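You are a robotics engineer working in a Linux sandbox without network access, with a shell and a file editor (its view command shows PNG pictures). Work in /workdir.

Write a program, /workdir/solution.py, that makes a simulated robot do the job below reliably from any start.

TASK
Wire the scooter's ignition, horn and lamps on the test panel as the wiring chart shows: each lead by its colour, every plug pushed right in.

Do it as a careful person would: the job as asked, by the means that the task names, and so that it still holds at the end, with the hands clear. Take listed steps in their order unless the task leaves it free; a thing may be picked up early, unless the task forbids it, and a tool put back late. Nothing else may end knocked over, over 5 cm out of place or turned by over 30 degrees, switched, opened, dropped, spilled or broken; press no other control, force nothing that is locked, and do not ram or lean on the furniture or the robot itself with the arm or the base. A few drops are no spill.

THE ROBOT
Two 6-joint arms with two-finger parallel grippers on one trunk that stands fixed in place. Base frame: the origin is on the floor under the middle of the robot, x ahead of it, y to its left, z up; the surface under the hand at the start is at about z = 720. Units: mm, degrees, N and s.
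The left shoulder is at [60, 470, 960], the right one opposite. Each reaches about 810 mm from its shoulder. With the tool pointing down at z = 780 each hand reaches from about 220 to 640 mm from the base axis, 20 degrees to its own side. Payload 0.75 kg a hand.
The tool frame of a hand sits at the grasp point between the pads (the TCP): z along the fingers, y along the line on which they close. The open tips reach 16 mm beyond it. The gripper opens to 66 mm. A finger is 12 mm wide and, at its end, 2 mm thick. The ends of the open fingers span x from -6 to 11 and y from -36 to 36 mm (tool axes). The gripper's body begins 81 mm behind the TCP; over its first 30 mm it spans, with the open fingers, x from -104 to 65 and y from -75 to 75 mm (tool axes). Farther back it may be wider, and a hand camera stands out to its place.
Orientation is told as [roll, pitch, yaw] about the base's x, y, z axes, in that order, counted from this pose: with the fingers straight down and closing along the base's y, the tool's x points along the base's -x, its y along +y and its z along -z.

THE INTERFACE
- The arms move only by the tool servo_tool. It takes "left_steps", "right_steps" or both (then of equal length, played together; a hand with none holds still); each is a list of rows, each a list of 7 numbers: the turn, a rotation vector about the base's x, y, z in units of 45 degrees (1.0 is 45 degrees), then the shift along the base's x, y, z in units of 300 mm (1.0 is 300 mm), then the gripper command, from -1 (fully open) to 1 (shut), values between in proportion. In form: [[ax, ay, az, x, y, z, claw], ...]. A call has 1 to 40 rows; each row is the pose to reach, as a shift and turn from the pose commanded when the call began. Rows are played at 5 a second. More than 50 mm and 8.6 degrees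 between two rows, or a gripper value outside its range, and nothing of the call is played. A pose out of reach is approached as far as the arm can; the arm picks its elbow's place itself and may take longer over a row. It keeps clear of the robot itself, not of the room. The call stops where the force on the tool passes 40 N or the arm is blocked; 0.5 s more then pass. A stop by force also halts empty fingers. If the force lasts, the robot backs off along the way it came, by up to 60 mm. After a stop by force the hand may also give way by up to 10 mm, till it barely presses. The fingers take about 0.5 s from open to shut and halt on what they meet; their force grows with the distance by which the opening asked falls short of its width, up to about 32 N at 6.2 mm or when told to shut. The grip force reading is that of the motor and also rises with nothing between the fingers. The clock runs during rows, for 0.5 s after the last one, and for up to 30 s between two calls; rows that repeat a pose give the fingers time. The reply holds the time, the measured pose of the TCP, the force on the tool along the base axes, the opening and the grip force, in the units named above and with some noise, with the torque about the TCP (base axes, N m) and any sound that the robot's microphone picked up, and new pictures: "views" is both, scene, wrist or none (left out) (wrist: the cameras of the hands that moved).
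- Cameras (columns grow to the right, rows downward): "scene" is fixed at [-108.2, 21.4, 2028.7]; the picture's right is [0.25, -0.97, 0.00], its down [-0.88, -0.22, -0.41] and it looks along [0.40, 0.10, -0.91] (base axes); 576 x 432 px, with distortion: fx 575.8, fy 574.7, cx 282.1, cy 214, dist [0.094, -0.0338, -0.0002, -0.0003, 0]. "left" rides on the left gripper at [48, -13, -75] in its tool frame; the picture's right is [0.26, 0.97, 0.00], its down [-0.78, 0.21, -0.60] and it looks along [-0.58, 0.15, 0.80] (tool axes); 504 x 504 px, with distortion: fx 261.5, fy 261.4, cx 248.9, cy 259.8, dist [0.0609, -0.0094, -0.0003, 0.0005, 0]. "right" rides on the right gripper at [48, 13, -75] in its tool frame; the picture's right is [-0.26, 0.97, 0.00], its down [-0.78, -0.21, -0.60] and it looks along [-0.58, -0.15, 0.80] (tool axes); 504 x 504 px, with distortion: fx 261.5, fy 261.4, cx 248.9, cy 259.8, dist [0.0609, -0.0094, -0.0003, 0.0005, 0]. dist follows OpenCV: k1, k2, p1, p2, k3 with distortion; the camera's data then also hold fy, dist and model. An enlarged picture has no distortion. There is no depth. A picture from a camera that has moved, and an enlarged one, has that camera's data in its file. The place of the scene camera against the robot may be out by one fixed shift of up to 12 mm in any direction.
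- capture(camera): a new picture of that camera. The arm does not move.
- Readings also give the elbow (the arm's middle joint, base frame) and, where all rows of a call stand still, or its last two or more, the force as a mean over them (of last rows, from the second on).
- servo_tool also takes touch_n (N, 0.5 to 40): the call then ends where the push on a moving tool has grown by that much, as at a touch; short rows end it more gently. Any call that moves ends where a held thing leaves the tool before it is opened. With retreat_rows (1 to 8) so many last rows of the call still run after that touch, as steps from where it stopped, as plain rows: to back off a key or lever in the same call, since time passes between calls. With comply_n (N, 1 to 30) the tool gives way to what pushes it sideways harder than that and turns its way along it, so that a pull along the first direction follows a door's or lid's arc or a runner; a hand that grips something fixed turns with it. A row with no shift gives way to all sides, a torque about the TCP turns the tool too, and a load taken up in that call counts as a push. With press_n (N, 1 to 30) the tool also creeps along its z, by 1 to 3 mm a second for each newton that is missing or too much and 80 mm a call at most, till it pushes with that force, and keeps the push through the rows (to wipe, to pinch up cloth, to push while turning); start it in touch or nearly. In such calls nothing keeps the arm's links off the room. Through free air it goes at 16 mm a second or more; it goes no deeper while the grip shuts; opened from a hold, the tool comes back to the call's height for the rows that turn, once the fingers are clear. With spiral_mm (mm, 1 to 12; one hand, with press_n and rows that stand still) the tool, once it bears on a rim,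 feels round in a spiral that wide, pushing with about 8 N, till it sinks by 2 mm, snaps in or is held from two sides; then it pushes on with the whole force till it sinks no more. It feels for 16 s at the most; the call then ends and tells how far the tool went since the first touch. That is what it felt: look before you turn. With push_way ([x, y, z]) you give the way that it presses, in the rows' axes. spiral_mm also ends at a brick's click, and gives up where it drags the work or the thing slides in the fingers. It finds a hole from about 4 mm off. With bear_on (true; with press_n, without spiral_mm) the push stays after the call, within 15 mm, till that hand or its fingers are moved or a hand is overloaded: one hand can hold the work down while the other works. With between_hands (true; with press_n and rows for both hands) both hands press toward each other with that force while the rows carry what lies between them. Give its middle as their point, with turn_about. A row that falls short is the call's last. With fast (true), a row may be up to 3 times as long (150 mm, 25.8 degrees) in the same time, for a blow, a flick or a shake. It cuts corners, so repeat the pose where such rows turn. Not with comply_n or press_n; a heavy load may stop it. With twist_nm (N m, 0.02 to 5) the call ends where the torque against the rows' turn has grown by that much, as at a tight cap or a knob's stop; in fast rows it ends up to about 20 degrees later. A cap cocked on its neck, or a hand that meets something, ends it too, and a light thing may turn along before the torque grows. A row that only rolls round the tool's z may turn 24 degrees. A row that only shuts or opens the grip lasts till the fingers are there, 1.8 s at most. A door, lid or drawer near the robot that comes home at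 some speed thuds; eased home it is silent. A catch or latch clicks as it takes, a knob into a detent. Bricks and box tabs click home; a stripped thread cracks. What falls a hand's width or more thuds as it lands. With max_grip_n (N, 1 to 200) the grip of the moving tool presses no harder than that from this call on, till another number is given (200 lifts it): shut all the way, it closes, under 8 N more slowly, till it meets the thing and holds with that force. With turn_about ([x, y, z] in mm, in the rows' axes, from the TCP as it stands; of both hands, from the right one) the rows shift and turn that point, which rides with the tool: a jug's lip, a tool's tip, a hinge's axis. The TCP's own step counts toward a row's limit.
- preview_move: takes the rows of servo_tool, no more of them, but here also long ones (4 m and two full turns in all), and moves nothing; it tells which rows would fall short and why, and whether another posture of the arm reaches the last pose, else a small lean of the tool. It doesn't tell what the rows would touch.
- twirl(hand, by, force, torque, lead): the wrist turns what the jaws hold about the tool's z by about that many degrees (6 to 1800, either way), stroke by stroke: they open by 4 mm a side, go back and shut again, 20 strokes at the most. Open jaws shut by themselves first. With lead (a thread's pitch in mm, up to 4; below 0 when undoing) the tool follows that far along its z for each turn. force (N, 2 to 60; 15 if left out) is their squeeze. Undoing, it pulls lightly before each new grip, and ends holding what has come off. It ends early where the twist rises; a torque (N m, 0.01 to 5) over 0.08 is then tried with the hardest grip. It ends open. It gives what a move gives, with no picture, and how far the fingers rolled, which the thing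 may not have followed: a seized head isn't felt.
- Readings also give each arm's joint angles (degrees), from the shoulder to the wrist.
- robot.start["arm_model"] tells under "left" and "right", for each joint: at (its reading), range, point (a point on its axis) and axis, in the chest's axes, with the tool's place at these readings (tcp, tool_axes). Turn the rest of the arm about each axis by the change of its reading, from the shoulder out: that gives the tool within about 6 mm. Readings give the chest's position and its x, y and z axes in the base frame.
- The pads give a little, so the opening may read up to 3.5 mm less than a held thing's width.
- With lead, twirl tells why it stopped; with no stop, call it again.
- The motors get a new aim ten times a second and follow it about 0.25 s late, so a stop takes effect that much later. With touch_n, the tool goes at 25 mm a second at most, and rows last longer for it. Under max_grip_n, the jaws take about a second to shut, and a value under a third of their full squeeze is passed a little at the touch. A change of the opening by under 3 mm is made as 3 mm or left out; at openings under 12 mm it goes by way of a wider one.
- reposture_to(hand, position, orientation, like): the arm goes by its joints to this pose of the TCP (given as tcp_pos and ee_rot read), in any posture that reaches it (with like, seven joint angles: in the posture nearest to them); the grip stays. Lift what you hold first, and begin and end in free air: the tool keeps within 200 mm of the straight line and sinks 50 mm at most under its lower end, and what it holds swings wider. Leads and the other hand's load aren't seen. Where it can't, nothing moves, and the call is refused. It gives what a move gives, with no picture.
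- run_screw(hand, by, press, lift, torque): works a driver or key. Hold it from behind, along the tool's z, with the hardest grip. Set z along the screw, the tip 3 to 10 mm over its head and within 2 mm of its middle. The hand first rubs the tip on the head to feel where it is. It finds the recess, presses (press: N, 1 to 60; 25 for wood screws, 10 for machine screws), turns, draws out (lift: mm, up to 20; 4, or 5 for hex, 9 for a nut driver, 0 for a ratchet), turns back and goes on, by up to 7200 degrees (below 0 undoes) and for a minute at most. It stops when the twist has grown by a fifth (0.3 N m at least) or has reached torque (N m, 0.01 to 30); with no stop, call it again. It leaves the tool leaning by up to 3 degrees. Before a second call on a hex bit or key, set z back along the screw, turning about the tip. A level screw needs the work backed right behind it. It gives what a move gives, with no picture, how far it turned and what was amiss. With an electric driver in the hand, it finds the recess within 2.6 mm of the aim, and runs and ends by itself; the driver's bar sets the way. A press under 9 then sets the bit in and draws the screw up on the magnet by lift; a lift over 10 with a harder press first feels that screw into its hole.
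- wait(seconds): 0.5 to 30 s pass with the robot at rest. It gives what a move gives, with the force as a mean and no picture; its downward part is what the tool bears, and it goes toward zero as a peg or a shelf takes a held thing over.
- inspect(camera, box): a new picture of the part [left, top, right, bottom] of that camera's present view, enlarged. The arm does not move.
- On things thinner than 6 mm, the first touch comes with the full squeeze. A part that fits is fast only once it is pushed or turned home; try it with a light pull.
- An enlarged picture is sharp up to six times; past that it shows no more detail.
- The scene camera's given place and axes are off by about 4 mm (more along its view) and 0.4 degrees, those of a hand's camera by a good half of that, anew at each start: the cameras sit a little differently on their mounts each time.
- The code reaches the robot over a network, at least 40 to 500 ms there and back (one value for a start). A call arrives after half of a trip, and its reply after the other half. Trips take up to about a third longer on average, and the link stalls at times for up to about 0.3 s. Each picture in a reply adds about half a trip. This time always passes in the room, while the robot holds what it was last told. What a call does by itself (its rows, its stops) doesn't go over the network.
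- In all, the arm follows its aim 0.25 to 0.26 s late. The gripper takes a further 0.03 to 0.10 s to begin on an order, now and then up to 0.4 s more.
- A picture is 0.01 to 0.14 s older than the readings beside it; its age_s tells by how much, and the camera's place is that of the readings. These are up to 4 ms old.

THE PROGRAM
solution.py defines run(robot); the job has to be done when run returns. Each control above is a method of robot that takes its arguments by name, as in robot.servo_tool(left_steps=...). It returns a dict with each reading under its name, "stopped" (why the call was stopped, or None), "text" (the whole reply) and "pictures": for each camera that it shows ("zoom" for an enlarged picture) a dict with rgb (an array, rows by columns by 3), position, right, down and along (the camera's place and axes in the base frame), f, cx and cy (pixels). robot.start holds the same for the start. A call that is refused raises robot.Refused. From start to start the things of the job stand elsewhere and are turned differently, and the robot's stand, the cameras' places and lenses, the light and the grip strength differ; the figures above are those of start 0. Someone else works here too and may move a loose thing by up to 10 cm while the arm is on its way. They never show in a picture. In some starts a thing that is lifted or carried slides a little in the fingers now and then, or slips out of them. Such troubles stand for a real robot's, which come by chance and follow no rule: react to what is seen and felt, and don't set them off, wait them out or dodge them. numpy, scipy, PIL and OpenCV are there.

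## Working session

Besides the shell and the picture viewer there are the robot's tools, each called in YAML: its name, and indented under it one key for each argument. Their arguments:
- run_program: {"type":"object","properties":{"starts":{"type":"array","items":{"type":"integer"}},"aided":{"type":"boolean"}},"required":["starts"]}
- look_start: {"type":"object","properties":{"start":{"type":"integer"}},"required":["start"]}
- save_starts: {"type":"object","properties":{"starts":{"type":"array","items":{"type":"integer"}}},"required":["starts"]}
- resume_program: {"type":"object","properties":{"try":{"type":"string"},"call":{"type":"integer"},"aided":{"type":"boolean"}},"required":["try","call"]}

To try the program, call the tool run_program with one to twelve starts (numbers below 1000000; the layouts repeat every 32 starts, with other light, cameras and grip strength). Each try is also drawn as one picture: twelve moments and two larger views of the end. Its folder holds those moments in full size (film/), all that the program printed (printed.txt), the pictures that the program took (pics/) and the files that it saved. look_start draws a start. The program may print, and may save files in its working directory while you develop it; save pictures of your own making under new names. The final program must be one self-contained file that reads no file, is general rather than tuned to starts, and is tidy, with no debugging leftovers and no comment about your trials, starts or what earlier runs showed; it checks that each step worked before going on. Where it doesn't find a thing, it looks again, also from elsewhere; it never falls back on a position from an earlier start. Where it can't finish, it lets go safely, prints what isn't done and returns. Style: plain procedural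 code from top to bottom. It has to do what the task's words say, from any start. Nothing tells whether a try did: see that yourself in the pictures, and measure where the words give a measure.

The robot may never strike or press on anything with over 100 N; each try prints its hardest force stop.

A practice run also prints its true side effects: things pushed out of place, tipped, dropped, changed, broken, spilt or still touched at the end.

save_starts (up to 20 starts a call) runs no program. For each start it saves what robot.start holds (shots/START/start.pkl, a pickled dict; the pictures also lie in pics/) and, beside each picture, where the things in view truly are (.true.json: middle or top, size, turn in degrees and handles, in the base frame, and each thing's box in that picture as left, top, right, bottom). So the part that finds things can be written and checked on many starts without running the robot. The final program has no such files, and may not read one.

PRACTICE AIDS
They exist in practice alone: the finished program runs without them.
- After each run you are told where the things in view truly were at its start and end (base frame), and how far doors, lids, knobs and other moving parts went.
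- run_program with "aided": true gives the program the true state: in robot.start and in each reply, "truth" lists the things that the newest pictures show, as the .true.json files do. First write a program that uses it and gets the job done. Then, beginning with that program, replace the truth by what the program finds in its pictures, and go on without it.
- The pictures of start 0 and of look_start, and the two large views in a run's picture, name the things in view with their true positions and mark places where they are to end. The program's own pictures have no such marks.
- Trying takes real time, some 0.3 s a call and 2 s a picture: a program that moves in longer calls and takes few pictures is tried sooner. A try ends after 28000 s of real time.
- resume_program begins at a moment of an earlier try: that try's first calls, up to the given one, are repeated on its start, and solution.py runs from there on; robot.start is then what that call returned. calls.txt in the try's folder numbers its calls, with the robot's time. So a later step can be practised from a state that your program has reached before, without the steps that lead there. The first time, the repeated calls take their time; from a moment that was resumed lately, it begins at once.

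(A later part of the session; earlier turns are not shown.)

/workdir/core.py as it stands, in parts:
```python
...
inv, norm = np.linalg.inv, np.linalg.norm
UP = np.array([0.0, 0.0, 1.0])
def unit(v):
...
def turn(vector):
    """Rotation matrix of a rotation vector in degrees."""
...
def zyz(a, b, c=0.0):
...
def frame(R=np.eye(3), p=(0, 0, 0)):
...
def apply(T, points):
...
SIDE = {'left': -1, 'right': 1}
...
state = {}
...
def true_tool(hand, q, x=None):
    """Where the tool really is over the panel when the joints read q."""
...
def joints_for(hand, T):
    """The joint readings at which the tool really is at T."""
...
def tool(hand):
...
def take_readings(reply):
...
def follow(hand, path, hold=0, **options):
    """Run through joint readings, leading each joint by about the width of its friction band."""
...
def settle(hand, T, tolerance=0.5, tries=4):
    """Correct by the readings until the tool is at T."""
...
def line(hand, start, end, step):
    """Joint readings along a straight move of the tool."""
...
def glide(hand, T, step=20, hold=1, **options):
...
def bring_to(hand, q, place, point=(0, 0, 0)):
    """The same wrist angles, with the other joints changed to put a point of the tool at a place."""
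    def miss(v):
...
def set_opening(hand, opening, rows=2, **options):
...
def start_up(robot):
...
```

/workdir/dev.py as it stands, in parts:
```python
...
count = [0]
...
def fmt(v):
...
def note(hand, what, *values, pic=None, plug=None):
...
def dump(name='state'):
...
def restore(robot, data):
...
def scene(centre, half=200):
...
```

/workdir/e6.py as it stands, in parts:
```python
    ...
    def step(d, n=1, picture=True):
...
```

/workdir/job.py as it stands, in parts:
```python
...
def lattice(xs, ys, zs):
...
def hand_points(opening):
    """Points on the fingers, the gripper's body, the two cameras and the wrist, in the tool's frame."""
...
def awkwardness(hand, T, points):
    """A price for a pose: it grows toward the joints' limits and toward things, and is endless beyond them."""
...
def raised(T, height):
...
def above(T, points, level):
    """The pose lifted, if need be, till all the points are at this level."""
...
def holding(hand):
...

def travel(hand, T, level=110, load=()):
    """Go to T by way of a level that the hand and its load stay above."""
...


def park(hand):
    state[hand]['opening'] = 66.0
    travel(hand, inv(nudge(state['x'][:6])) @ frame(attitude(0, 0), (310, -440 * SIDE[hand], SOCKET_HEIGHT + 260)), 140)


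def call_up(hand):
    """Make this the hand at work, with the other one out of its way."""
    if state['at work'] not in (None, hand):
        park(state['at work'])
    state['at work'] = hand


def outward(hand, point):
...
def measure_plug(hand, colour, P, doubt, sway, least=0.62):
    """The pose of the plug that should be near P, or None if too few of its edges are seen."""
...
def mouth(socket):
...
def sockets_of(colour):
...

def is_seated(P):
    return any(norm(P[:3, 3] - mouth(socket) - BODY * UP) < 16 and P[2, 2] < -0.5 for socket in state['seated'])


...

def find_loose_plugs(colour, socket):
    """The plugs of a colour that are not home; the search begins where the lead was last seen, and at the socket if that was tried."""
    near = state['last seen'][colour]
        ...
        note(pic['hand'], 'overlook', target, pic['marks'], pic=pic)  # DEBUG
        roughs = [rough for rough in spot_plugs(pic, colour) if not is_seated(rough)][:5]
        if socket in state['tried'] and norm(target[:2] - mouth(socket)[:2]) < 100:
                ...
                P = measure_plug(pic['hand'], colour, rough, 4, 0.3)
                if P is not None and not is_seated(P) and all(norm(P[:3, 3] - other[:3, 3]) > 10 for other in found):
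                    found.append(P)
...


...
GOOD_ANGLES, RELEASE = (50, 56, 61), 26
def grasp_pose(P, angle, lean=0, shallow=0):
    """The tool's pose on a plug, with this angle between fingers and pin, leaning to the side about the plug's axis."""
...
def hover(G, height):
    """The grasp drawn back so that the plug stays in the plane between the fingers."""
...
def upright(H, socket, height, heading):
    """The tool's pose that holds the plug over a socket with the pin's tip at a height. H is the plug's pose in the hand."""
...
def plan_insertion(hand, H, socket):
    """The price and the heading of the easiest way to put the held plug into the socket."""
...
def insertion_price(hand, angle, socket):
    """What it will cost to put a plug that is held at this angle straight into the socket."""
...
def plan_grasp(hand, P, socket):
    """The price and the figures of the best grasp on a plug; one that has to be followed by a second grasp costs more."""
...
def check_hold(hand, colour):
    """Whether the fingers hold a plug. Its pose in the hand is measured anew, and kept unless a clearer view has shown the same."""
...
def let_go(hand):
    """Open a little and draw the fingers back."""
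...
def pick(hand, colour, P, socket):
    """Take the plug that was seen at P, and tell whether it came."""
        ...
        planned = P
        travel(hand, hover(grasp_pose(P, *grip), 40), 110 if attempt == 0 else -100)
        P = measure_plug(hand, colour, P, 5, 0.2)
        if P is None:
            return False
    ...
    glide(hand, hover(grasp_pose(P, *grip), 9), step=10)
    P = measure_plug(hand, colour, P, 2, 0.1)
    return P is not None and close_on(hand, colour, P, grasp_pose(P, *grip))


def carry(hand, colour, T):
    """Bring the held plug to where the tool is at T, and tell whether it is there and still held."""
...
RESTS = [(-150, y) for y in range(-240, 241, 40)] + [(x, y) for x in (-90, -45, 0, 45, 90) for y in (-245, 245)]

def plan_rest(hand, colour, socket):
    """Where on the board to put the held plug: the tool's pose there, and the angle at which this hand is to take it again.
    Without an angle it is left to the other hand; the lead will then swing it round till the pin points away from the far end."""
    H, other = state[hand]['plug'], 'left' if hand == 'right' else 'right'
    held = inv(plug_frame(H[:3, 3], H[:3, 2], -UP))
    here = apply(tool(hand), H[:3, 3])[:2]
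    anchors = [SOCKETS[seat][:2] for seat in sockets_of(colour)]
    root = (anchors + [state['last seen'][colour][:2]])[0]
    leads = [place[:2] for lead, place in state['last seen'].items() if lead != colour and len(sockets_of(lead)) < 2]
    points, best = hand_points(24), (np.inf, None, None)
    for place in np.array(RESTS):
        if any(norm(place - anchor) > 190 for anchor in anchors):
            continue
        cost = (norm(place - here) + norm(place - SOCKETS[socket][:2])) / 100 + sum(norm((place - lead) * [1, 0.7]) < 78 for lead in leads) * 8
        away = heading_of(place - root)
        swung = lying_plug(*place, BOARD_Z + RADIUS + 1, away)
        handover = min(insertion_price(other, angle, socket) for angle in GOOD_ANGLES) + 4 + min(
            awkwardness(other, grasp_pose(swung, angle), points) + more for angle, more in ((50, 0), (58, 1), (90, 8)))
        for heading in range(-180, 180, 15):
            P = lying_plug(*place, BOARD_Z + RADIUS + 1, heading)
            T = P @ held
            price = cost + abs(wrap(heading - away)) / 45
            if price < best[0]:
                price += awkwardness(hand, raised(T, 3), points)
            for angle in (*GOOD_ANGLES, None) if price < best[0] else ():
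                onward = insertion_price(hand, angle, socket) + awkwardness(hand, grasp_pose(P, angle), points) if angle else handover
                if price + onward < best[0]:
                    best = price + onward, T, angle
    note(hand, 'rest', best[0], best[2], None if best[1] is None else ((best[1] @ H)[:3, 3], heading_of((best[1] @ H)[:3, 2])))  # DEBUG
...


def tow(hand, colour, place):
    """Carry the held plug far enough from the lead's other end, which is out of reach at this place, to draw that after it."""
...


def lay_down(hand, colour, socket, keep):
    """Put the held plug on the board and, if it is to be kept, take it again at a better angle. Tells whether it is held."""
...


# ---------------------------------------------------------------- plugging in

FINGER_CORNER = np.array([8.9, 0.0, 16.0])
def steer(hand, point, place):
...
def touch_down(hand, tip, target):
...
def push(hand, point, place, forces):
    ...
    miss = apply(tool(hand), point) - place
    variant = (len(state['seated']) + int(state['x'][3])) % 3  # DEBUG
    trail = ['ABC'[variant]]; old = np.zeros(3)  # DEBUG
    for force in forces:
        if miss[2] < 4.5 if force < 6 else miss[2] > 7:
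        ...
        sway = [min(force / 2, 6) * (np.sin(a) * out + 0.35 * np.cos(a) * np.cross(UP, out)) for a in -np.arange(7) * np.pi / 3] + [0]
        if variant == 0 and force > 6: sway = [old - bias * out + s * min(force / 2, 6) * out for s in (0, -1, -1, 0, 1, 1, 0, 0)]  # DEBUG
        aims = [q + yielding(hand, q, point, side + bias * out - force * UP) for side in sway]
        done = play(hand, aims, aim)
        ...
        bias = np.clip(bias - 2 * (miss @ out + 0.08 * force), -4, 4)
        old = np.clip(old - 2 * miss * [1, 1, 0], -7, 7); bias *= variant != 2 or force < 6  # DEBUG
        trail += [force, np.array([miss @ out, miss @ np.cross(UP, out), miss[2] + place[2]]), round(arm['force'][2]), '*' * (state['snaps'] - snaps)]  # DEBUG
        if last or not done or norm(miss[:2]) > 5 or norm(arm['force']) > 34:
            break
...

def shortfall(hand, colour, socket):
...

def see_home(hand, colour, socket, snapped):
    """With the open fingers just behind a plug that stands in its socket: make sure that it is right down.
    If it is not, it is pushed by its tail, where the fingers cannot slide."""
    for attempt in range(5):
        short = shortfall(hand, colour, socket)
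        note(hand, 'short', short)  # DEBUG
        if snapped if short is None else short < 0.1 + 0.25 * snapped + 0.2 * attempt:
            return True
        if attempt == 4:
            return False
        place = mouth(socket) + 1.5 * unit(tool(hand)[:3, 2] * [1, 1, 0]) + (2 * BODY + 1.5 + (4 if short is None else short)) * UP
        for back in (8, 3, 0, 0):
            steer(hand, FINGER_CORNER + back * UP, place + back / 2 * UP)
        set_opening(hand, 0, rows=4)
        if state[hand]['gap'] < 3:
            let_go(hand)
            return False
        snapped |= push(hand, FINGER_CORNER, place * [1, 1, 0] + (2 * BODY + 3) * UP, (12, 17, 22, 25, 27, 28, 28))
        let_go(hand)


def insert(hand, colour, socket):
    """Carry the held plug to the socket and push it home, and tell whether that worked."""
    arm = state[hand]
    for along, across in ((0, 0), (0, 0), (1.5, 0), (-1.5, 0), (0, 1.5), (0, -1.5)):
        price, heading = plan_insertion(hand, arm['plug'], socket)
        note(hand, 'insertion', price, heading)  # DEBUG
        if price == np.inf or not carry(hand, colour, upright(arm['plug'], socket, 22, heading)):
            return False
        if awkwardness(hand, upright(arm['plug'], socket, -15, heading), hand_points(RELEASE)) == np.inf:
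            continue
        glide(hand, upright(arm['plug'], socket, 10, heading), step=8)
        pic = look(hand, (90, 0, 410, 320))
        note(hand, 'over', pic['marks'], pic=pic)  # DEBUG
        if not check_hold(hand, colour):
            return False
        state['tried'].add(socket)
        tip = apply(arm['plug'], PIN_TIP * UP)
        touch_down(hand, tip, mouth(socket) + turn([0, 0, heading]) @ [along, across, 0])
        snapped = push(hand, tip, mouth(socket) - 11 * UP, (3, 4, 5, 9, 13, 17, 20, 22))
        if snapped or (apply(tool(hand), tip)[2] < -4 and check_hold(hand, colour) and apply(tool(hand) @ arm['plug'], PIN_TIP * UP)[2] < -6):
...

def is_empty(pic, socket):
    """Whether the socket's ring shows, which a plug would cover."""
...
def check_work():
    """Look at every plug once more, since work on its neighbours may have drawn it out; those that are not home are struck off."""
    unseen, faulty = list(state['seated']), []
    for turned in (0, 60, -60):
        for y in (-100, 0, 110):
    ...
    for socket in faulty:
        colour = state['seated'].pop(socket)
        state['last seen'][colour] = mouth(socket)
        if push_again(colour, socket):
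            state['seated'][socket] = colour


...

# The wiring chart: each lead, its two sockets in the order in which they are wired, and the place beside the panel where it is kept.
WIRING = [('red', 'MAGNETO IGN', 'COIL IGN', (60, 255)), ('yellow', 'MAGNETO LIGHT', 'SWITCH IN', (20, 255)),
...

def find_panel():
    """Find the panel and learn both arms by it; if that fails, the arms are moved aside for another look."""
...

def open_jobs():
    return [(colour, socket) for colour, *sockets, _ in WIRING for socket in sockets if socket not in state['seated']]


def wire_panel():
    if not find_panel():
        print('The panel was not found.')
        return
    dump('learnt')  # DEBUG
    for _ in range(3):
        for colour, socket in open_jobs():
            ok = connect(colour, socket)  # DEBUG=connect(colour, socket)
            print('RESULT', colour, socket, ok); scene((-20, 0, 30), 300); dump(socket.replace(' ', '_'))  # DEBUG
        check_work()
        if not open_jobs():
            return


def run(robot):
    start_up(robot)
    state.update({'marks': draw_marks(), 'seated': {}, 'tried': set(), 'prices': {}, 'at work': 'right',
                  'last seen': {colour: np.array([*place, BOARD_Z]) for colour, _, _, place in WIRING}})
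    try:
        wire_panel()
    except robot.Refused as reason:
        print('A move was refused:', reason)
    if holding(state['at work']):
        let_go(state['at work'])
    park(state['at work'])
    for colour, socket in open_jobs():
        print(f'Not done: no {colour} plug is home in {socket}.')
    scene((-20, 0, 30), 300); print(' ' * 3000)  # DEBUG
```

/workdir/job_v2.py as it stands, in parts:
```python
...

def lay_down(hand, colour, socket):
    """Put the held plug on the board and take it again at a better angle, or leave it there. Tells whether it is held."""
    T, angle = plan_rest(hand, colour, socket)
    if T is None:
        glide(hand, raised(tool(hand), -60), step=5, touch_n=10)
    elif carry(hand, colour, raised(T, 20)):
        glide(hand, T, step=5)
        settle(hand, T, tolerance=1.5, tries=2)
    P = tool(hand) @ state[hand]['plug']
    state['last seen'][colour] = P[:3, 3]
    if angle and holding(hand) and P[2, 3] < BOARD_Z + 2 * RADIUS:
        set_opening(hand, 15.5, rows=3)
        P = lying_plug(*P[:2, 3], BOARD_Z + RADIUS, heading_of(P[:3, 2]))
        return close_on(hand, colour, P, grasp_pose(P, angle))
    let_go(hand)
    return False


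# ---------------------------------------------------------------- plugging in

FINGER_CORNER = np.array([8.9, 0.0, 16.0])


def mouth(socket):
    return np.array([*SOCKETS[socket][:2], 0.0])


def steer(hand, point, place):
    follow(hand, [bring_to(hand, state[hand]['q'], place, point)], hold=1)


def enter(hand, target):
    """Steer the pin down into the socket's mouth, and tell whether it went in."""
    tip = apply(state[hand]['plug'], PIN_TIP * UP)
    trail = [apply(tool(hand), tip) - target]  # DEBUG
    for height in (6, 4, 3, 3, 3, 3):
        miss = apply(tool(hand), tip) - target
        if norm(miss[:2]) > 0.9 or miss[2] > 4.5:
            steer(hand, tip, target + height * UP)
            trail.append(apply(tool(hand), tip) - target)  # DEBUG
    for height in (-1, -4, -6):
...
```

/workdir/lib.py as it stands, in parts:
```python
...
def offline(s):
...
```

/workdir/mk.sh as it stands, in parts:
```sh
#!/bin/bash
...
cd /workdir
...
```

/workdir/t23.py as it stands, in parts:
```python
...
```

View /workdir/tmp/m.png

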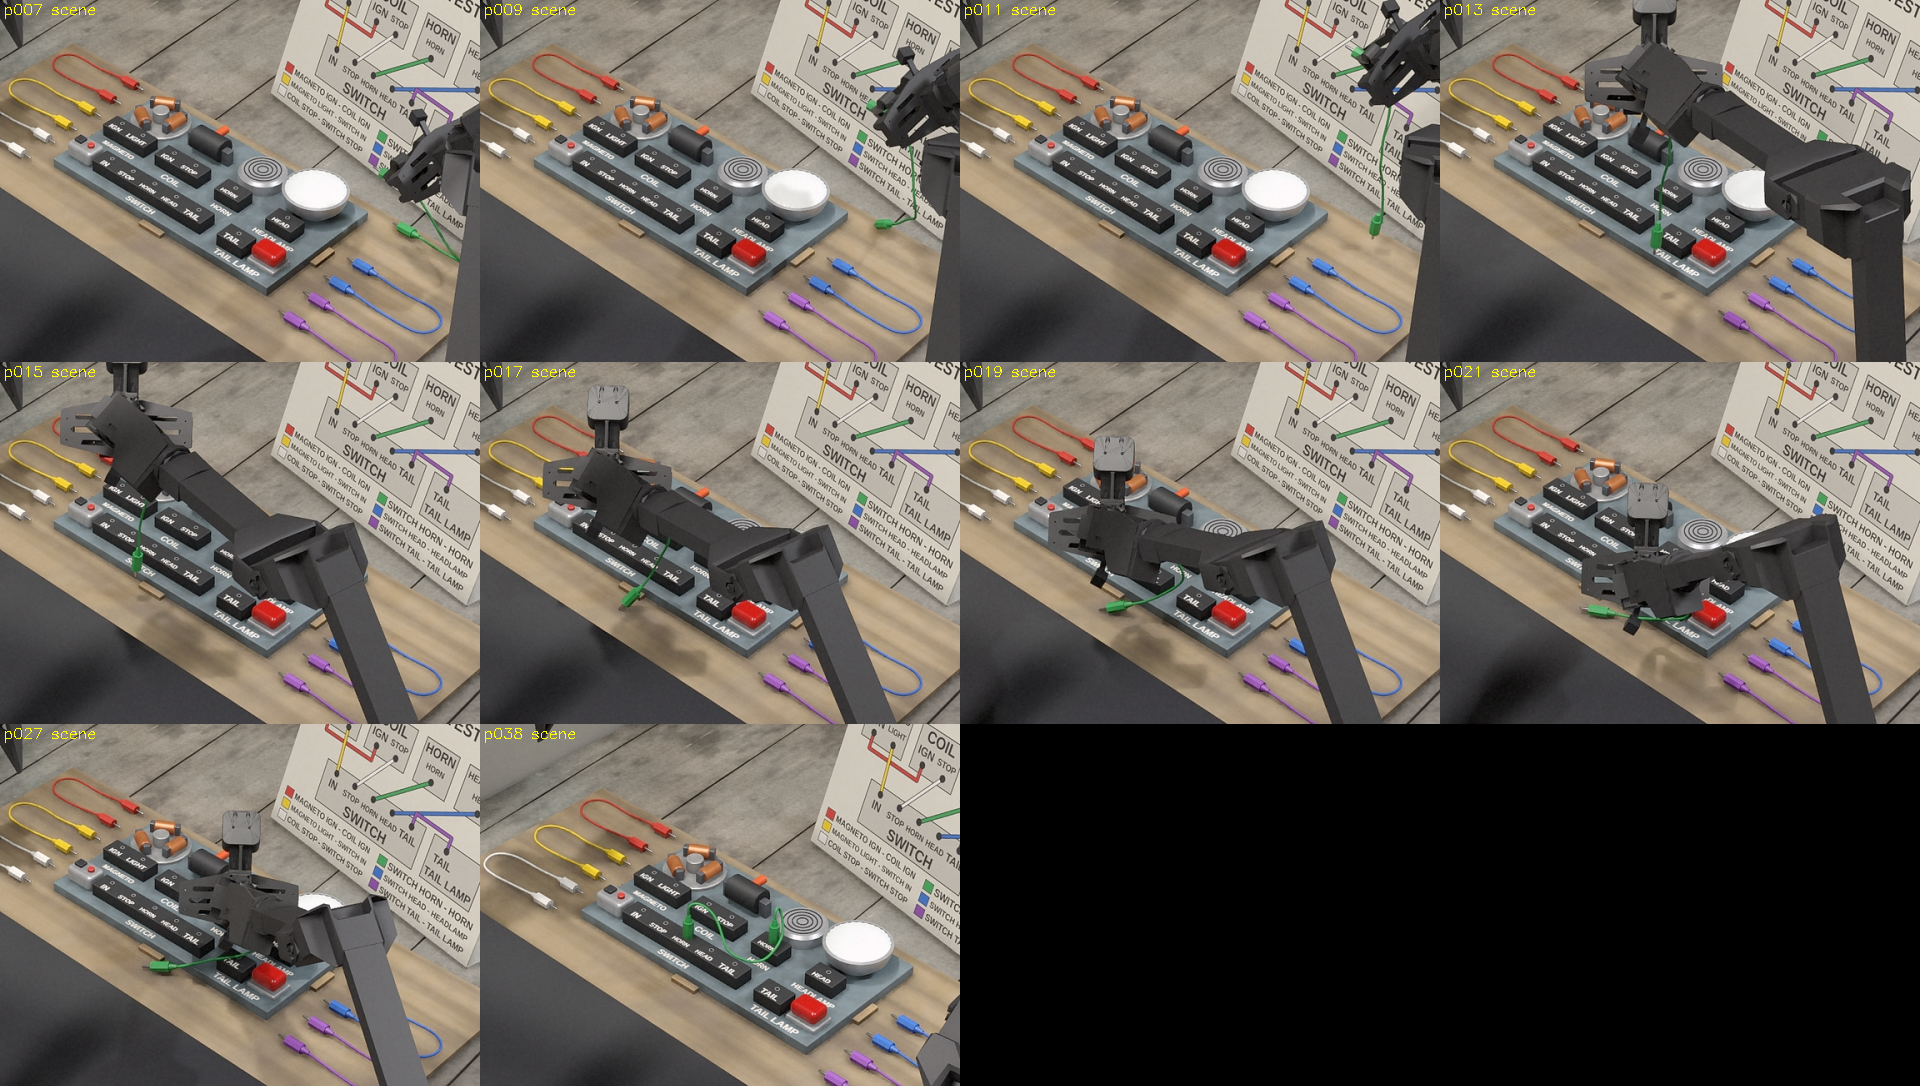

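```bash
cd /workdir; cat > t29.py <<'EOF'
import sys
exec(open('/workdir/lib.py').read())
def hpose(hand, H, place, heading, way, lean):
    R = turn(lean * zyz(way + 90, 90)[:, 2]) @ upright(H, 'HORN HORN', 0, heading)[:3, :3]
    return frame(R, place - R @ H[:3, 3])
H = inv(grasp_pose(np.eye(4), 50)) @ plug_frame((0, 0, 0), UP)
pts = hand_points(0)
for s in (0, 1, 3, 5, 8, 10, 13, 17, 19, 23, 25, 30, 31):
    offline(s)
    print('layout', s, CENTRES[s])
    for colour, sock, pos, hd in (('white', 'COIL STOP', (-70, 253), -90), ('green', 'HORN HORN', (62, -253), 90), ('blue', 'HEADLAMP HEAD', (-27, -253), 90)):
        P = lying_plug(*pos, BOARD_Z + RADIUS, hd)
        (price, plan), hand = min(((plan_grasp(h, P, sock), h) for h in SIDE), key=lambda o: o[0][0])
        L = np.array([-160, SOCKETS[sock][1] + 70, BOARD_Z])
        out = []
        for place in (np.r_[pos, 270], L + [10, -35, 310], L + 255 * zyz(-75, 45)[:, 2]):
            opts = [(awkwardness(hand, hpose(hand, H, place, h, h + w, l), pts) + abs(h - 70) / 40 + abs(w - 45) / 60 + abs(l - 35) / 30, h, w, l) for h in range(-20, 131, 15) for w in (0, 30, 60, 90, 120, 150) for l in (20, 35, 50, 70)]
            out.append(fmt(min(opts)))
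        print('  ', colour, hand, fmt(price), plan, *out)
EOF
time python3 t29.py; grep -n "dumped" runs/028_start38/printed.txt; sed -n 1,5p runs/028_start38/calls.txt
```

```text
layout 0 [399.0, 127.0]
   white left 3.04 (24, 50, 0, 1.4) (0.25, 70, 30, 35) (0.62, 55, 30, 35) (0.62, 55, 30, 35)
   green right 3.62 (32, 50, 0, 0) (0.25, 70, 30, 35) (0.25, 70, 60, 35) (0.25, 70, 30, 35)
   blue right 3.46 (32, 50, 0, 0) (0.25, 70, 30, 35) (0.25, 70, 30, 35) (0.25, 70, 30, 35)
layout 1 [541.0, 147.0]
   white left 3.10 (24, 50, 0, 1.4) (0.25, 70, 30, 35) (0.25, 70, 30, 35) (0.25, 70, 30, 35)
   green right 18.15 (21, 56, -12, 2.9) (0.25, 70, 60, 35) (0.75, 70, 90, 35) (0.25, 70, 30, 35)
   blue right 4.94 (32, 50, 0, 0) (0.25, 70, 30, 35) (0.25, 70, 60, 35) (0.25, 70, 30, 35)
layout 3 [396.0, 81.0]
   white left 3.04 (24, 50, 0, 1.4) (0.25, 70, 30, 35) (0.62, 55, 30, 35) (0.62, 55, 30, 35)
   green right 3.40 (32, 50, 0, 0) (0.25, 70, 30, 35) (0.25, 70, 30, 35) (0.25, 70, 30, 35)
   blue right 3.48 (32, 50, 0, 0) (0.25, 70, 30, 35) (0.25, 70, 30, 35) (0.25, 70, 30, 35)
layout 5 [385.0, 132.0]
   white left 3.04 (24, 50, 0, 1.4) (0.25, 70, 30, 35) (0.62, 55, 30, 35) (0.65, 55, 30, 35)
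   green right 3.60 (32, 50, 0, 0) (0.25, 70, 30, 35) (0.25, 70, 60, 35) (0.25, 70, 30, 35)
   blue right 3.47 (32, 50, 0, 0) (0.25, 70, 30, 35) (0.25, 70, 30, 35) (0.25, 70, 30, 35)
layout 8 [393.0, 106.0]
   white left 3.04 (24, 50, 0, 1.4) (0.25, 70, 30, 35) (0.62, 55, 30, 35) (0.62, 55, 30, 35)
   green right 3.39 (32, 50, 0, 0) (0.25, 70, 30, 35) (0.25, 70, 60, 35) (0.25, 70, 30, 35)
   blue right 3.45 (32, 50, 0, 0) (0.25, 70, 30, 35) (0.25, 70, 30, 35) (0.25, 70, 30, 35)
layout 10 [446.0, 173.0]
   white left 3.04 (24, 50, 0, 1.4) (0.25, 70, 30, 35) (0.25, 70, 30, 35) (0.62, 55, 30, 35)
   green right 6.44 (32, 50, 0, 0) (0.25, 70, 60, 35) (0.75, 70, 90, 35) (0.25, 70, 30, 35)
   blue right 3.57 (32, 50, 0, 0) (0.25, 70, 30, 35) (0.25, 70, 60, 35) (0.25, 70, 30, 35)
layout 13 [541.0, 97.0]
   white left 3.34 (24, 50, 0, 1.4) (0.25, 70, 30, 35) (0.30, 70, 30, 35) (0.62, 55, 60, 35)
   green right 9.34 (32, 50, 0, 0) (0.25, 70, 60, 35) (0.25, 70, 60, 35) (0.25, 70, 30, 35)
   blue right 3.95 (32, 50, 0, 0) (0.25, 70, 30, 35) (0.25, 70, 30, 35) (0.25, 70, 30, 35)
layout 17 [489.0, 47.0]
   white left 3.41 (24, 50, 0, 1.4) (0.25, 70, 30, 35) (0.62, 55, 30, 35) (1.00, 40, 60, 35)
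   green right 4.03 (32, 50, 0, 0) (0.25, 70, 30, 35) (0.25, 70, 30, 35) (0.25, 70, 30, 35)
   blue right 3.65 (32, 50, 0, 0) (0.25, 70, 30, 35) (0.25, 70, 30, 35) (0.25, 70, 30, 35)
layout 19 [441.0, 169.0]
   white left 3.04 (24, 50, 0, 1.4) (0.25, 70, 30, 35) (0.25, 70, 30, 35) (0.62, 55, 30, 35)
   green right 5.99 (32, 50, 0, 0) (0.25, 70, 30, 35) (0.75, 70, 90, 35) (0.25, 70, 30, 35)
   blue right 3.52 (32, 50, 0, 0) (0.25, 70, 30, 35) (0.25, 70, 60, 35) (0.25, 70, 30, 35)
layout 23 [386.0, 163.0]
   white left 3.04 (24, 50, 0, 1.4) (0.25, 70, 30, 35) (0.62, 55, 30, 35) (0.66, 55, 30, 35)
   green right 4.23 (32, 50, 0, 0) (0.25, 70, 30, 35) (0.62, 85, 60, 35) (0.25, 70, 30, 35)
   blue right 3.53 (32, 50, 0, 0) (0.25, 70, 30, 35) (0.25, 70, 30, 35) (0.25, 70, 30, 35)
layout 25 [433.0, 66.0]
   white left 3.14 (24, 50, 0, 1.4) (0.25, 70, 30, 35) (0.60, 70, 30, 35) (0.62, 55, 30, 35)
   green right 3.45 (32, 50, 0, 0) (0.25, 70, 30, 35) (0.25, 70, 30, 35) (0.25, 70, 30, 35)
   blue right 3.54 (32, 50, 0, 0) (0.25, 70, 30, 35) (0.25, 70, 30, 35) (0.25, 70, 30, 35)
layout 30 [546.0, 104.0]
   white left 3.33 (24, 50, 0, 1.4) (0.25, 70, 30, 35) (0.28, 70, 30, 35) (0.62, 55, 60, 35)
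   green right 10.92 (24, 50, -7, 1.4) (0.25, 70, 60, 35) (0.52, 70, 60, 35) (0.25, 70, 30, 35)
   blue right 4.18 (32, 50, 0, 0) (0.25, 70, 30, 35) (0.25, 70, 30, 35) (0.25, 70, 30, 35)
layout 31 [495.0, 85.0]
   white left 3.23 (24, 50, 0, 1.4) (0.25, 70, 30, 35) (0.35, 70, 30, 35) (0.62, 55, 30, 35)
   green right 4.96 (32, 50, 0, 0) (0.25, 70, 30, 35) (0.25, 70, 60, 35) (0.25, 70, 30, 35)
   blue right 3.59 (32, 50, 0, 0) (0.25, 70, 30, 35) (0.25, 70, 30, 35) (0.25, 70, 30, 35)
14:dumped learnt at 48.2
37:dumped MAGNETO_IGN at 93.8
64:dumped COIL_IGN at 174.7
98:dumped MAGNETO_LIGHT at 252.0
130:dumped SWITCH_IN at 314.2
154:dumped SWITCH_STOP at 369.8
177:dumped COIL_STOP at 423.0
200:dumped HORN_HORN at 484.5
235:dumped SWITCH_HORN at 556.9
258:dumped HEADLAMP_HEAD at 610.4
318:dumped SWITCH_HEAD at 764.6
341:dumped TAIL_LAMP_TAIL at 816.0
376:dumped SWITCH_TAIL at 914.1
1 0.1 s inspect
2 2.3 s servo_tool
3 2.4 s inspect
4 5.8 s servo_tool
5 5.9 s inspect
real	0m39.039s
user	0m38.951s
sys	0m0.115s
```

```bash
cd /workdir; cp job.py job_v4.py; cp core.py core_v4.py; cp plug.py plug_v4.py; python3 - <<'EOF'
s = open('job.py').read()
def sub(a, b, n=1):
    global s
    assert s.count(a) >= 1, a
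    if n == 1: assert s.count(a) == 1, a
    s = s.replace(a, b)

# travel with a guard for the wrist
a = s.index('def travel(hand'); b = s.index('def park(hand)')
s = s[:a] + '''def way_up(hand, q, points, level):
    """Joint readings from q straight up till the points are at this level. The tool stays parallel unless the wrist would bend through."""
    start = true_tool(hand, q)
    path = [q] + line(hand, start, above(start, points, level), 20)
    if min(step[4] for step in path) < min(q[4] - 2, 16) or np.abs(np.diff(path, axis=0)).max() > 20:
        path = [bring_to(hand, q, true_tool(hand, step)[:3, 3]) for step in path]
    return path


def travel(hand, T, level=110, load=()):
    """Go to T by way of a level that the hand and its load stay above."""
    points = np.vstack([hand_points(state[hand]['opening']), *load])
    for _ in range(3):
        up, down = (way_up(hand, q, points, level) for q in (state[hand]['q'], joints_for(hand, T)))
        first, last = up[-1], down[-1]
        start, end = (true_tool(hand, q)[:3, 3] for q in (first, last))
        n = int(max(np.abs(last - first).max() / 7, norm(end - start) / 35)) + 1
        across = []
        for s in np.arange(1, n) / n:
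            q = first + (last - first) * s
            pose = frame(true_tool(hand, q)[:3, :3], start + (end - start) * s)
            across.append(bring_to(hand, q, above(pose, points, level)[:3, 3]))
        follow(hand, up[1:] + across + down[::-1], hold=1)
        if norm(tool(hand)[:3, 3] - T[:3, 3]) < 20:
            return True
        note(hand, 'SHORT', T[:3, 3])  # DEBUG
        if len(load) and not holding(hand):
            break
    return False


def right_wrist(hand):
    """If the wrist has bent through to its other side, lift the hand and bring the arm back to its usual posture."""
    robot = state['robot']
    if state['reply'][hand + '_joint angles'][5] < 0:
        note(hand, 'FLIPPED')  # DEBUG
        glide(hand, above(tool(hand), hand_points(66), 200))
        take_readings(robot.reposture_to(hand=hand, position=[310, -440 * SIDE[hand], SOCKET_HEIGHT + 260], orientation=[0, 0, 0],
                                         like=robot.start[hand + '_joint angles']))


''' + s[b:]
sub('''def park(hand):
    state[hand]['opening'] = 66.0
''', '''def park(hand):
    right_wrist(hand)
    state[hand]['opening'] = 66.0
''')
sub('''        park(state['at work'])
    state['at work'] = hand
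''', '''        park(state['at work'])
    right_wrist(hand)
    state['at work'] = hand
''')

# standing plugs are no loose plugs
sub('''def find_loose_plugs(colour, socket):
    """The plugs of a colour that are not home; the search begins where the lead was last seen, and at the socket if that was tried."""''',
'''def find_loose_plugs(colour, socket):
    """The plugs of a colour that are not known to be in a socket; the search begins where the lead was last seen."""''')
sub('''def is_seated(P):
    return any(norm(P[:3, 3] - mouth(socket) - BODY * UP) < 16 and P[2, 2] < -0.5 for socket in state['seated'])
''', '''def stands_in(P, sockets):
    return any(norm(P[:3, 3] - mouth(socket) - BODY * UP) < 16 and P[2, 2] < -0.5 for socket in sockets)
''')
sub("if not is_seated(rough)]", "if not stands_in(rough, state['seated'])]")
sub("not is_seated(P) and", "not stands_in(P, state['seated']) and")

sub('''        travel(hand, hover(grasp_pose(P, *grip), 40), 110 if attempt == 0 else -100)
        P = measure_plug(hand, colour, P, 5, 0.2)
''', '''        if not travel(hand, hover(grasp_pose(P, *grip), 40), 110 if attempt == 0 else -100):
            return False
        P = measure_plug(hand, colour, P, 5, 0.2)
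''')
sub('''    P = measure_plug(hand, colour, P, 2, 0.1)
    return P is not None''', '''    P = measure_plug(hand, colour, P, 2, 0.1)
    state[hand]['shallow'] = grip[2] > 2
    return P is not None''')

# lay down
a = s.index('def plan_rest('); b = s.index('def tow(')
s = s[:a] + '''def plan_rest(hand, colour, socket):
    """The tool's pose that puts the held plug on the board, at a place from which either hand can take it well."""
    H = state[hand]['plug']
    held = inv(plug_frame(H[:3, 3], H[:3, 2], -UP))
    here = apply(tool(hand), H[:3, 3])[:2]
    anchors = [SOCKETS[seat][:2] for seat in sockets_of(colour)]
    root = (anchors + [state['last seen'][colour][:2]])[0]
    leads = [place[:2] for lead, place in state['last seen'].items() if lead != colour and len(sockets_of(lead)) < 2]
    points, best = hand_points(24), (np.inf, None)
    for place in np.array(RESTS):
        if any(norm(place - anchor) > 190 for anchor in anchors):
            continue
        cost = (norm(place - here) + norm(place - SOCKETS[socket][:2])) / 100 + sum(norm((place - lead) * [1, 0.7]) < 78 for lead in leads) * 8
        for swing in range(-75, 76, 15):
            P = lying_plug(*place, BOARD_Z + RADIUS + 1, heading_of(place - root) + swing)
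            price = cost + (swing / 45) ** 2
            if price < best[0]:
                price += awkwardness(hand, raised(P @ held, 3), points)
            if price < best[0]:
                price += min(30, *(insertion_price(taker, angle, socket) + awkwardness(taker, grasp_pose(P, angle), points) + (taker != hand)
                                   for taker in SIDE for angle in GOOD_ANGLES))
            if price < best[0]:
                best = price, P @ held
    note(hand, 'rest', best[0], None if best[1] is None else ((best[1] @ H)[:3, 3], heading_of((best[1] @ H)[:3, 2])))  # DEBUG
    return best[1]


''' + s[b:]
a = s.index('def lay_down('); b = s.index('# ---------------------------------------------------------------- plugging in')
s = s[:a] + '''def lay_down(hand, colour, socket):
    """Put the held plug on the board, to be taken again with a better hold."""
    T = plan_rest(hand, colour, socket)
    if T is None:
        glide(hand, raised(tool(hand), -60), step=5, touch_n=10)
    elif carry(hand, colour, raised(T, 20)):
        glide(hand, T, step=5)
        settle(hand, T, tolerance=1.5, tries=2)
    state['last seen'][colour] = apply(tool(hand), state[hand]['plug'][:3, 3])
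    let_go(hand)


# ---------------------------------------------------------------- keeping a lead in order

def hanging_pose(hand, place):
    """The easiest pose of the tool that has the held plug at a place, its tail leaning to the left so that the lead hangs there."""
    H, points = state[hand]['plug'], hand_points(0)
    options = []
    for heading, way, lean in lattice(range(10, 116, 15), (30, 60, 90), (20, 35, 50)):
        R = turn(lean * zyz(heading + way + 90, 90)[:, 2]) @ upright(H, 'HORN HORN', 0, heading)[:3, :3]
        T = frame(R, place - R @ H[:3, 3])
        options.append((awkwardness(hand, T, points) + abs(heading - 70) / 40 + abs(way - 45) / 60 + abs(lean - 35) / 30, T))
    price, T = min(options, key=lambda option: option[0])
    return T if price < np.inf else None


def hang_out(hand, colour, socket):
    """Lift the lead clear of the board, so that it untwists, and set its free end down in front of the panel."""
    landing = np.array([-160, SOCKETS[socket][1] + 70, BOARD_Z])
    places = [np.r_[tool(hand)[:2, 3], 280], landing + [10, -35, 316]] + [landing + 255 * zyz(-75, swing)[:, 2] for swing in (12, 30, 45)]
    for T in [hanging_pose(hand, place) for place in places]:
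        if T is not None and holding(hand):
            travel(hand, T, -100, [FINGERTIP])
            if state.get('watch'): scene((-60, 0, 80), 300)  # DEBUG
    state['last seen'][colour] = landing + [10, -30, 0]


def raise_loop(hand, socket, other):
    """Hold the second plug high over its socket, so that the lead forms an upright loop as it comes down."""
    H, points = state[hand]['plug'], hand_points(0)
    away = mouth(socket) - mouth(other)
    heading = plan_insertion(hand, H, socket)[1]
    for reach in (215, 190, 165):
        T = frame(p=25 * unit(away)) @ upright(H, socket, 10 + np.sqrt(max(reach ** 2 - (norm(away) + 25) ** 2, 0)), heading)
        if awkwardness(hand, T, points) < np.inf:
            travel(hand, T, 75, [apply(H, PIN_TIP * UP)])
            if state.get('watch'): scene((-60, 0, 80), 300)  # DEBUG
            return


''' + s[b:]

# push
sub('''    variant = (len(state['seated']) + int(state['x'][3])) % 3  # DEBUG
    trail = ['ABC'[variant]]; old = np.zeros(3)  # DEBUG
''', '''    trail = ['B']  # DEBUG
''')
sub('''        if variant == 0 and force > 6: sway = [old - bias * out + s * min(force / 2, 6) * out for s in (0, -1, -1, 0, 1, 1, 0, 0)]  # DEBUG
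''', '')
sub('''        old = np.clip(old - 2 * miss * [1, 1, 0], -7, 7); bias *= variant != 2 or force < 6  # DEBUG
''', '')
sub("if last or not done or norm(miss[:2]) > 5 or norm(arm['force']) > 34:", "if last or not done or norm(miss[:2]) > 4 or norm(arm['force']) > 34 or (miss[2] < -2.5 and state['snaps'] == snaps):")

a = s.index('def see_home('); b = s.index('def is_empty(')
s = s[:a] + '''def see_home(hand, colour, socket, snapped):
    """With the open fingers just behind a socket: tell whether a plug stands in it, and note whether that is right down.
    If it is not, it is pushed by its tail, where the fingers cannot slide."""
    for attempt in range(5):
        short = shortfall(hand, colour, socket)
        note(hand, 'short', short)  # DEBUG
        home = snapped if short is None else short < 0.1 + 0.25 * snapped + 0.2 * attempt
        if home or attempt == 4:
            break
        place = mouth(socket) + 1.5 * unit(tool(hand)[:3, 2] * [1, 1, 0]) + (2 * BODY + 1.5 + (4 if short is None else short)) * UP
        for back in (8, 3, 0, 0):
            steer(hand, FINGER_CORNER + back * UP, place + back / 2 * UP)
        set_opening(hand, 0, rows=4)
        if state[hand]['gap'] < 3:
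            let_go(hand)
            return False
        snapped |= push(hand, FINGER_CORNER, place * [1, 1, 0] + (2 * BODY + 3) * UP, (12, 17, 22, 25, 27, 28, 28))
        let_go(hand)
    state['seated'][socket], state['home'][socket] = colour, home
    return True


def push_again(colour, socket):
    """Go back to a plug that may stand too high in its socket, and tell whether it is there."""
    state['seated'].pop(socket, None)
    H = inv(grasp_pose(np.eye(4), GOOD_ANGLES[0])) @ plug_frame((0, 0, 0), UP)
    (price, heading), hand = min((plan_insertion(hand, H, socket), hand) for hand in SIDE)
    if price == np.inf:
        state['seated'][socket], state['home'][socket] = colour, False
        return True
    call_up(hand)
    state[hand]['opening'] = RELEASE
    T = upright(H, socket, -4, heading)
    travel(hand, T @ frame(p=-35 * UP))
    look(hand)
    glide(hand, T @ frame(p=-14 * UP), step=8)
    look(hand)
    return see_home(hand, colour, socket, False)


def insert(hand, colour, socket):
    """Carry the held plug to the socket and push it in, and tell whether it stands there."""
    arm = state[hand]
    for along, across in ((0, 0), (0, 0), (1.5, 0), (-1.5, 0), (0, 1.5), (0, -1.5)):
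        price, heading = plan_insertion(hand, arm['plug'], socket)
        note(hand, 'insertion', price, heading)  # DEBUG
        if price == np.inf or not carry(hand, colour, upright(arm['plug'], socket, 22, heading)):
            return False
        if awkwardness(hand, upright(arm['plug'], socket, -15, heading), hand_points(RELEASE)) == np.inf:
            continue
        glide(hand, upright(arm['plug'], socket, 10, heading), step=8)
        pic = look(hand, (90, 0, 410, 320))
        note(hand, 'over', pic['marks'], pic=pic)  # DEBUG
        if not check_hold(hand, colour):
            return False
        state['tried'].add(socket)
        tip = apply(arm['plug'], PIN_TIP * UP)
        touch_down(hand, tip, mouth(socket) + turn([0, 0, heading]) @ [along, across, 0])
        snapped = push(hand, tip, mouth(socket) - 11 * UP, (3, 4, 5, 9, 13) + (() if arm['shallow'] else (17, 20, 22)))
        if snapped or (apply(tool(hand), tip)[2] < -4 and check_hold(hand, colour) and apply(tool(hand) @ arm['plug'], PIN_TIP * UP)[2] < -6):
            let_go(hand)
            return see_home(hand, colour, socket, snapped)
        glide(hand, raised(tool(hand), 20), step=5)
        if not check_hold(hand, colour):
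            return False
    return False


def connect(colour, socket, hang):
    """Get a plug of this colour into the socket, and tell whether that worked."""
    for _ in range(7):
        plugs = find_loose_plugs(colour, socket)
        if any(stands_in(P, [socket]) for P in plugs) and push_again(colour, socket):
            return True
        if not plugs:
            return False
        prices = [min((plan_grasp(hand, P, socket)[0], hand) for hand in SIDE) for P in plugs]
        note('left', 'options', prices)  # DEBUG
        i = np.argmin([price + norm(P[:3, 3] - state['last seen'][colour]) / 3 for (price, _), P in zip(prices, plugs)])
        (price, hand), other = prices[i], plugs[i - 1][:3, 3]
        state['last seen'][colour] = other
        if price == np.inf:
            return False
        if not pick(hand, colour, plugs[i], socket):
            continue
        if plan_insertion(hand, state[hand]['plug'], socket)[0] < np.inf:
            if sockets_of(colour):
                raise_loop(hand, socket, *sockets_of(colour))
            elif hang:
                hang_out(hand, colour, socket)
            elif prices[i - 1][0] == np.inf:
                tow(hand, colour, other)
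            if holding(hand) and insert(hand, colour, socket):
                return True
        if holding(hand):
            lay_down(hand, colour, socket)
        else:
            state['last seen'][colour] = np.r_[tool(hand)[:2, 3], PLATE_Z]
    return False


# ---------------------------------------------------------------- checking the work

''' + s[b:]
sub('''    """Look at every plug once more, since work on its neighbours may have drawn it out; those that are not home are struck off."""
    unseen, faulty = list(state['seated']), []
''', '''    """Look at every plug once more, since work on its neighbours may have drawn it out, and push again those that are not home."""
    unseen = [socket for socket in state['seated'] if state['home'][socket]]
    faulty = [socket for socket in state['seated'] if socket not in unseen]
''')
sub('''        colour = state['seated'].pop(socket)
        state['last seen'][colour] = mouth(socket)
        if push_again(colour, socket):
            state['seated'][socket] = colour
''', '''        state['last seen'][state['seated'][socket]] = mouth(socket)
        push_again(state['seated'][socket], socket)
''')
a = s.index('# The wiring chart'); b = s.index('def find_panel')
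s = s[:a] + '''# The wiring chart: each lead and its two sockets, in the order in which they are wired; where to look for its first plug;
# and whether it has to be hung out, because its loop would otherwise sag over sockets that are still empty.
WIRING = [('red', ('MAGNETO IGN', 'COIL IGN'), (60, 255), False),
          ('yellow', ('MAGNETO LIGHT', 'SWITCH IN'), (20, 255), False),
          ('white', ('COIL STOP', 'SWITCH STOP'), (-70, 255), True),
          ('green', ('HORN HORN', 'SWITCH HORN'), (60, -255), True),
          ('blue', ('HEADLAMP HEAD', 'SWITCH HEAD'), (-25, -255), True),
          ('purple', ('TAIL LAMP TAIL', 'SWITCH TAIL'), (-70, -255), False)]


''' + s[b:]
a = s.index('def open_jobs'); 
s = s[:a] + '''def open_jobs():
    return [(colour, socket, hang) for colour, sockets, _, hang in WIRING for socket in sockets if socket not in state['seated']]


def wire_panel():
    for _ in range(3):
        for colour, socket, hang in open_jobs():
            ok = connect(colour, socket, hang)  # DEBUG=connect(colour, socket, hang)
            print('RESULT', colour, socket, ok, state['home'].get(socket)); scene((-20, 0, 30), 300); dump(socket.replace(' ', '_'))  # DEBUG
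        check_work()
        if not open_jobs():
            return


def run(robot):
    start_up(robot)
    state.update({'marks': draw_marks(), 'seated': {}, 'home': {}, 'tried': set(), 'prices': {}, 'at work': 'right',
                  'last seen': {colour: np.array([*place, BOARD_Z]) for colour, _, place, _ in WIRING}})
    try:
        if find_panel():
            dump('learnt')  # DEBUG
            wire_panel()
        else:
            print('The panel was not found.')
    except robot.Refused as reason:
        print('A move was refused:', reason)
    if holding(state['at work']):
        let_go(state['at work'])
    park(state['at work'])
    for colour, sockets, _, _ in WIRING:
        for socket in sockets:
            if socket not in state['seated']:
                print(f'Not done: there is no {colour} plug in {socket}.')
            elif not state['home'][socket]:
                print(f'Not done: the {colour} plug in {socket} may not be right in.')
    scene((-20, 0, 30), 300); print(' ' * 3000)  # DEBUG
'''
open('job.py', 'w').write(s)
EOF
grep -n " 314\.[0-9] s" runs/028_start38/calls.txt; cat > e18.py <<'EOF'


def run(robot):
    restore(robot, DATA)
    state['home'] = {s: True for s in state['seated']}; state['watch'] = True
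    for colour, _, place, _ in WIRING[2:]: state['last seen'][colour] = np.array([*place, BOARD_Z])
    for colour, socket, hang in open_jobs()[:4]:
        print('RESULT', colour, socket, connect(colour, socket, hang), state['home'].get(socket)); scene((-20, 0, 30), 300); dump(socket.replace(' ', '_'))
    park(state['at work'])
    scene((-20, 0, 30), 300)
EOF
./mk.sh e18.py runs/028_start38/SWITCH_IN.pkl; python3 t23.py
```

```text
208:208 314.2 s servo_tool
209:209 314.2 s inspect
210:210 314.4 s inspect
{'shoulder': array([  60., -470.,  960.]), 'opening': 66.0, 'plug': None, 'slack': array([ 0.1 , -0.79,  0.22, -0.1 , -0.1 , -0.05]), 'seen_at': array([59.46, 32.47, 86.91,  8.14, 28.69, -4.8 ]), 'mount': array([[ -0.26,  -0.78,  -0.58,  47.7 ],
       [  0.97,  -0.21,  -0.15,  12.65],
       [  0.  ,  -0.6 ,   0.8 , -75.25],
       [  0.  ,   0.  ,   0.  ,   1.  ]]), 'q': array([59.46, 32.47, 86.91,  8.14, 28.69, -4.8 ]), 'gap': 66.1, 'force': array([ 3.2,  6.9, -1.3])}
{'base64', 'cv2', 'gaussian_filter1d', 'Rotation', 'reason', 'pickle', 'zlib', 'np'}
```

resume_program:
  try: "runs/028_start38"
  call: 208

```text
start 38: the program ran to its end; ended at 611 s after 187 calls; force stops 1, the hardest at 49 N; side effects: none; picture: runs/031_start38/film.png
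truly, at the start (base frame, mm): red lead middle [530.0, 518.0, 735.0]; red plug middle [507.0, 434.0, 739.0], turned 1.0 degrees; red plug middle [555.0, 434.0, 739.0], turned 1.0 degrees; yellow lead middle [440.0, 517.0, 735.0]; yellow plug middle [417.0, 433.0, 739.0], turned 1.0 degrees; yellow plug middle [465.0, 433.0, 739.0], turned 1.0 degrees; white lead middle [349.0, 516.0, 735.0]; white plug middle [327.0, 432.0, 739.0], turned 1.0 degrees; white plug middle [375.0, 432.0, 739.0], turned 1.0 degrees; green lead middle [537.0, -150.0, 735.0]; green plug middle [512.0, -67.0, 739.0], turned 1.0 degrees; green plug middle [560.0, -66.0, 739.0], turned 1.0 degrees; blue lead middle [447.0, -151.0, 735.0]; blue plug middle [422.0, -68.0, 739.0], turned 1.0 degrees; blue plug middle [470.0, -68.0, 739.0], turned 1.0 degrees; purple lead middle [356.0, -152.0, 735.0]
truly, at the end (base frame, mm): red lead middle [485.0, 307.0, 834.0]; red plug middle [446.0, 344.0, 779.0], turned -140.0 degrees; red plug middle [447.0, 245.0, 779.0], turned -113.0 degrees; yellow lead middle [424.0, 328.0, 850.0]; yellow plug middle [378.0, 297.0, 779.0], turned -156.0 degrees; yellow plug middle [446.0, 304.0, 779.0], turned -157.0 degrees; white lead middle [439.0, 254.0, 807.0]; white plug middle [379.0, 257.0, 779.0], turned 53.0 degrees; white plug middle [447.0, 204.0, 779.0], turned -152.0 degrees; green lead middle [415.0, 143.0, 802.0]; green plug middle [448.0, 132.0, 779.0], turned 53.0 degrees; green plug middle [379.0, 216.0, 779.0], turned -131.0 degrees; blue lead middle [447.0, -152.0, 735.0]; blue plug middle [422.0, -68.0, 739.0], turned 1.0 degrees; blue plug middle [470.0, -68.0, 739.0], turned -180.0 degrees; purple lead middle [356.0, -153.0, 735.0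]
58 g 26.0
 517.4 r short  0.38 | -21 -69 35 q 63 57 59 -48 25 58 g 26.0
 538.6 r pushed  B 12 [-0.0 -0.1 26.6] 10  17 [-0.3 -0.1 26.8] 15  22 [-0.2 -0.2 26.7] 22  25 [-0.3 -0.3 26.8] 26  27 [-0.4 -0.3 26.9] 26  28 [-0.6 -0.4 26.9] 29  28 [-0.6 -0.4 26.7] 29  | -3 -55 43 q 62 60 56 -54 21 62 g 6.7
 542.5 r plug p045 green 0.84 0.86 [0.5 -51.1 12.3] [0.01 0.02 -1.00] | -10 -60 66 q 62 55 60 -55 20 64 g 25.8
 542.5 r short  -0.72 | -10 -60 66 q 62 55 60 -55 20 64 g 25.8
RESULT green HORN HORN True True
 542.5 l scene p046 | -134 253 266 q -6 -20 116 -4 85 -6 g 65.7
dumped HORN_HORN at 542.5
 547.8 r overlook p047 [-150.0 -10.0 -36.0] 29 | -180 -85 141 q 70 35 73 -1 45 -2 g 65.9
 547.8 r plug p048 green 1.00 0.89 [-129.8 -22.3 -26.4] [-0.65 0.74 -0.17] | -180 -85 141 q 70 35 73 -1 45 -2 g 65.9
 547.8 l options  ((4.14, left)) | -134 253 266 q -6 -20 116 -4 85 -6 g 65.7
 554.2 l grasp  4.14 (24, 56, -12, 1.40) [-129.8 -22.3 -26.4] 131.36 | -134 253 266 q -6 -20 116 -4 85 -6 g 65.7
 559.2 l plug p049 green 0.96 0.84 [-129.9 -22.5 -26.0] [-0.64 0.74 -0.19] | -134 -35 19 q -54 44 81 4 83 -13 g 23.7
 560.8 l plug p050 green 0.77 0.79 [-129.7 -22.7 -25.9] [-0.63 0.74 -0.21] | -128 -29 -6 q -53 45 83 5 77 -13 g 23.7
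 566.5 l down  [0.0 -0.4 0.1 0.1 -1.0 -0.3] | -128 -30 -14 q -53 45 85 5 74 -13 g 23.7
 569.4 l held p051 0.70 1.18 True [0.5 0.1 15.5] 59.04 | -129 -28 16 q -53 42 84 5 78 -13 g 12.4
 575.6 l scene p052 | -88 41 214 q -64 15 105 54 88 -122 g 12.4
 575.6 l insertion  0.29 40 | -88 41 214 q -64 15 105 54 88 -122 g 12.4
 578.0 l held p053 0.72 0.27 True [0.4 0.0 15.9] 60.12 | -79 31 55 q -63 37 106 57 75 -142 g 12.4
 580.2 l over p054 12 | -77 28 46 q -63 38 105 57 74 -143 g 12.4
 580.2 l held p055 0.65 0.61 False [0.4 0.0 15.9] 60.12 | -77 28 46 q -63 38 105 57 74 -143 g 12.4
 586.3 l enter  [0.6 -1.5 5.1] [0.2 -0.7 2.4] [-0.20 0.52 -0.56] [0.1 0.7 -1.3] | -78 27 33 q -64 41 104 58 74 -143 g 12.6
 599.4 l pushed  B 3 [0.4 -0.0 -6.5] 3  4 [0.3 0.3 -9.1] 12  9 [-0.2 0.4 -10.5] 14  13 [-0.7 0.8 -13.1] 15  17 [-0.8 0.8 -14.9] 13 * 20 [-0.9 0.9 -15.3] 16 * | -78 26 19 q -64 44 103 59 75 -144 g 12.6
 602.9 l plug p056 green 0.99 0.67 [-67.4 35.2 12.2] [0.01 0.01 -1.00] | -88 17 35 q -66 42 102 57 77 -142 g 25.6
 602.9 l short  -0.36 | -88 17 35 q -66 42 102 57 77 -142 g 25.6
RESULT green SWITCH HORN True True
 602.9 l scene p057 | -88 17 35 q -66 42 102 57 77 -142 g 25.6
dumped SWITCH_HORN at 602.9
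 611.1 l scene p058 | -134 250 262 q -7 -19 115 -4 85 -8 g 65.7
```

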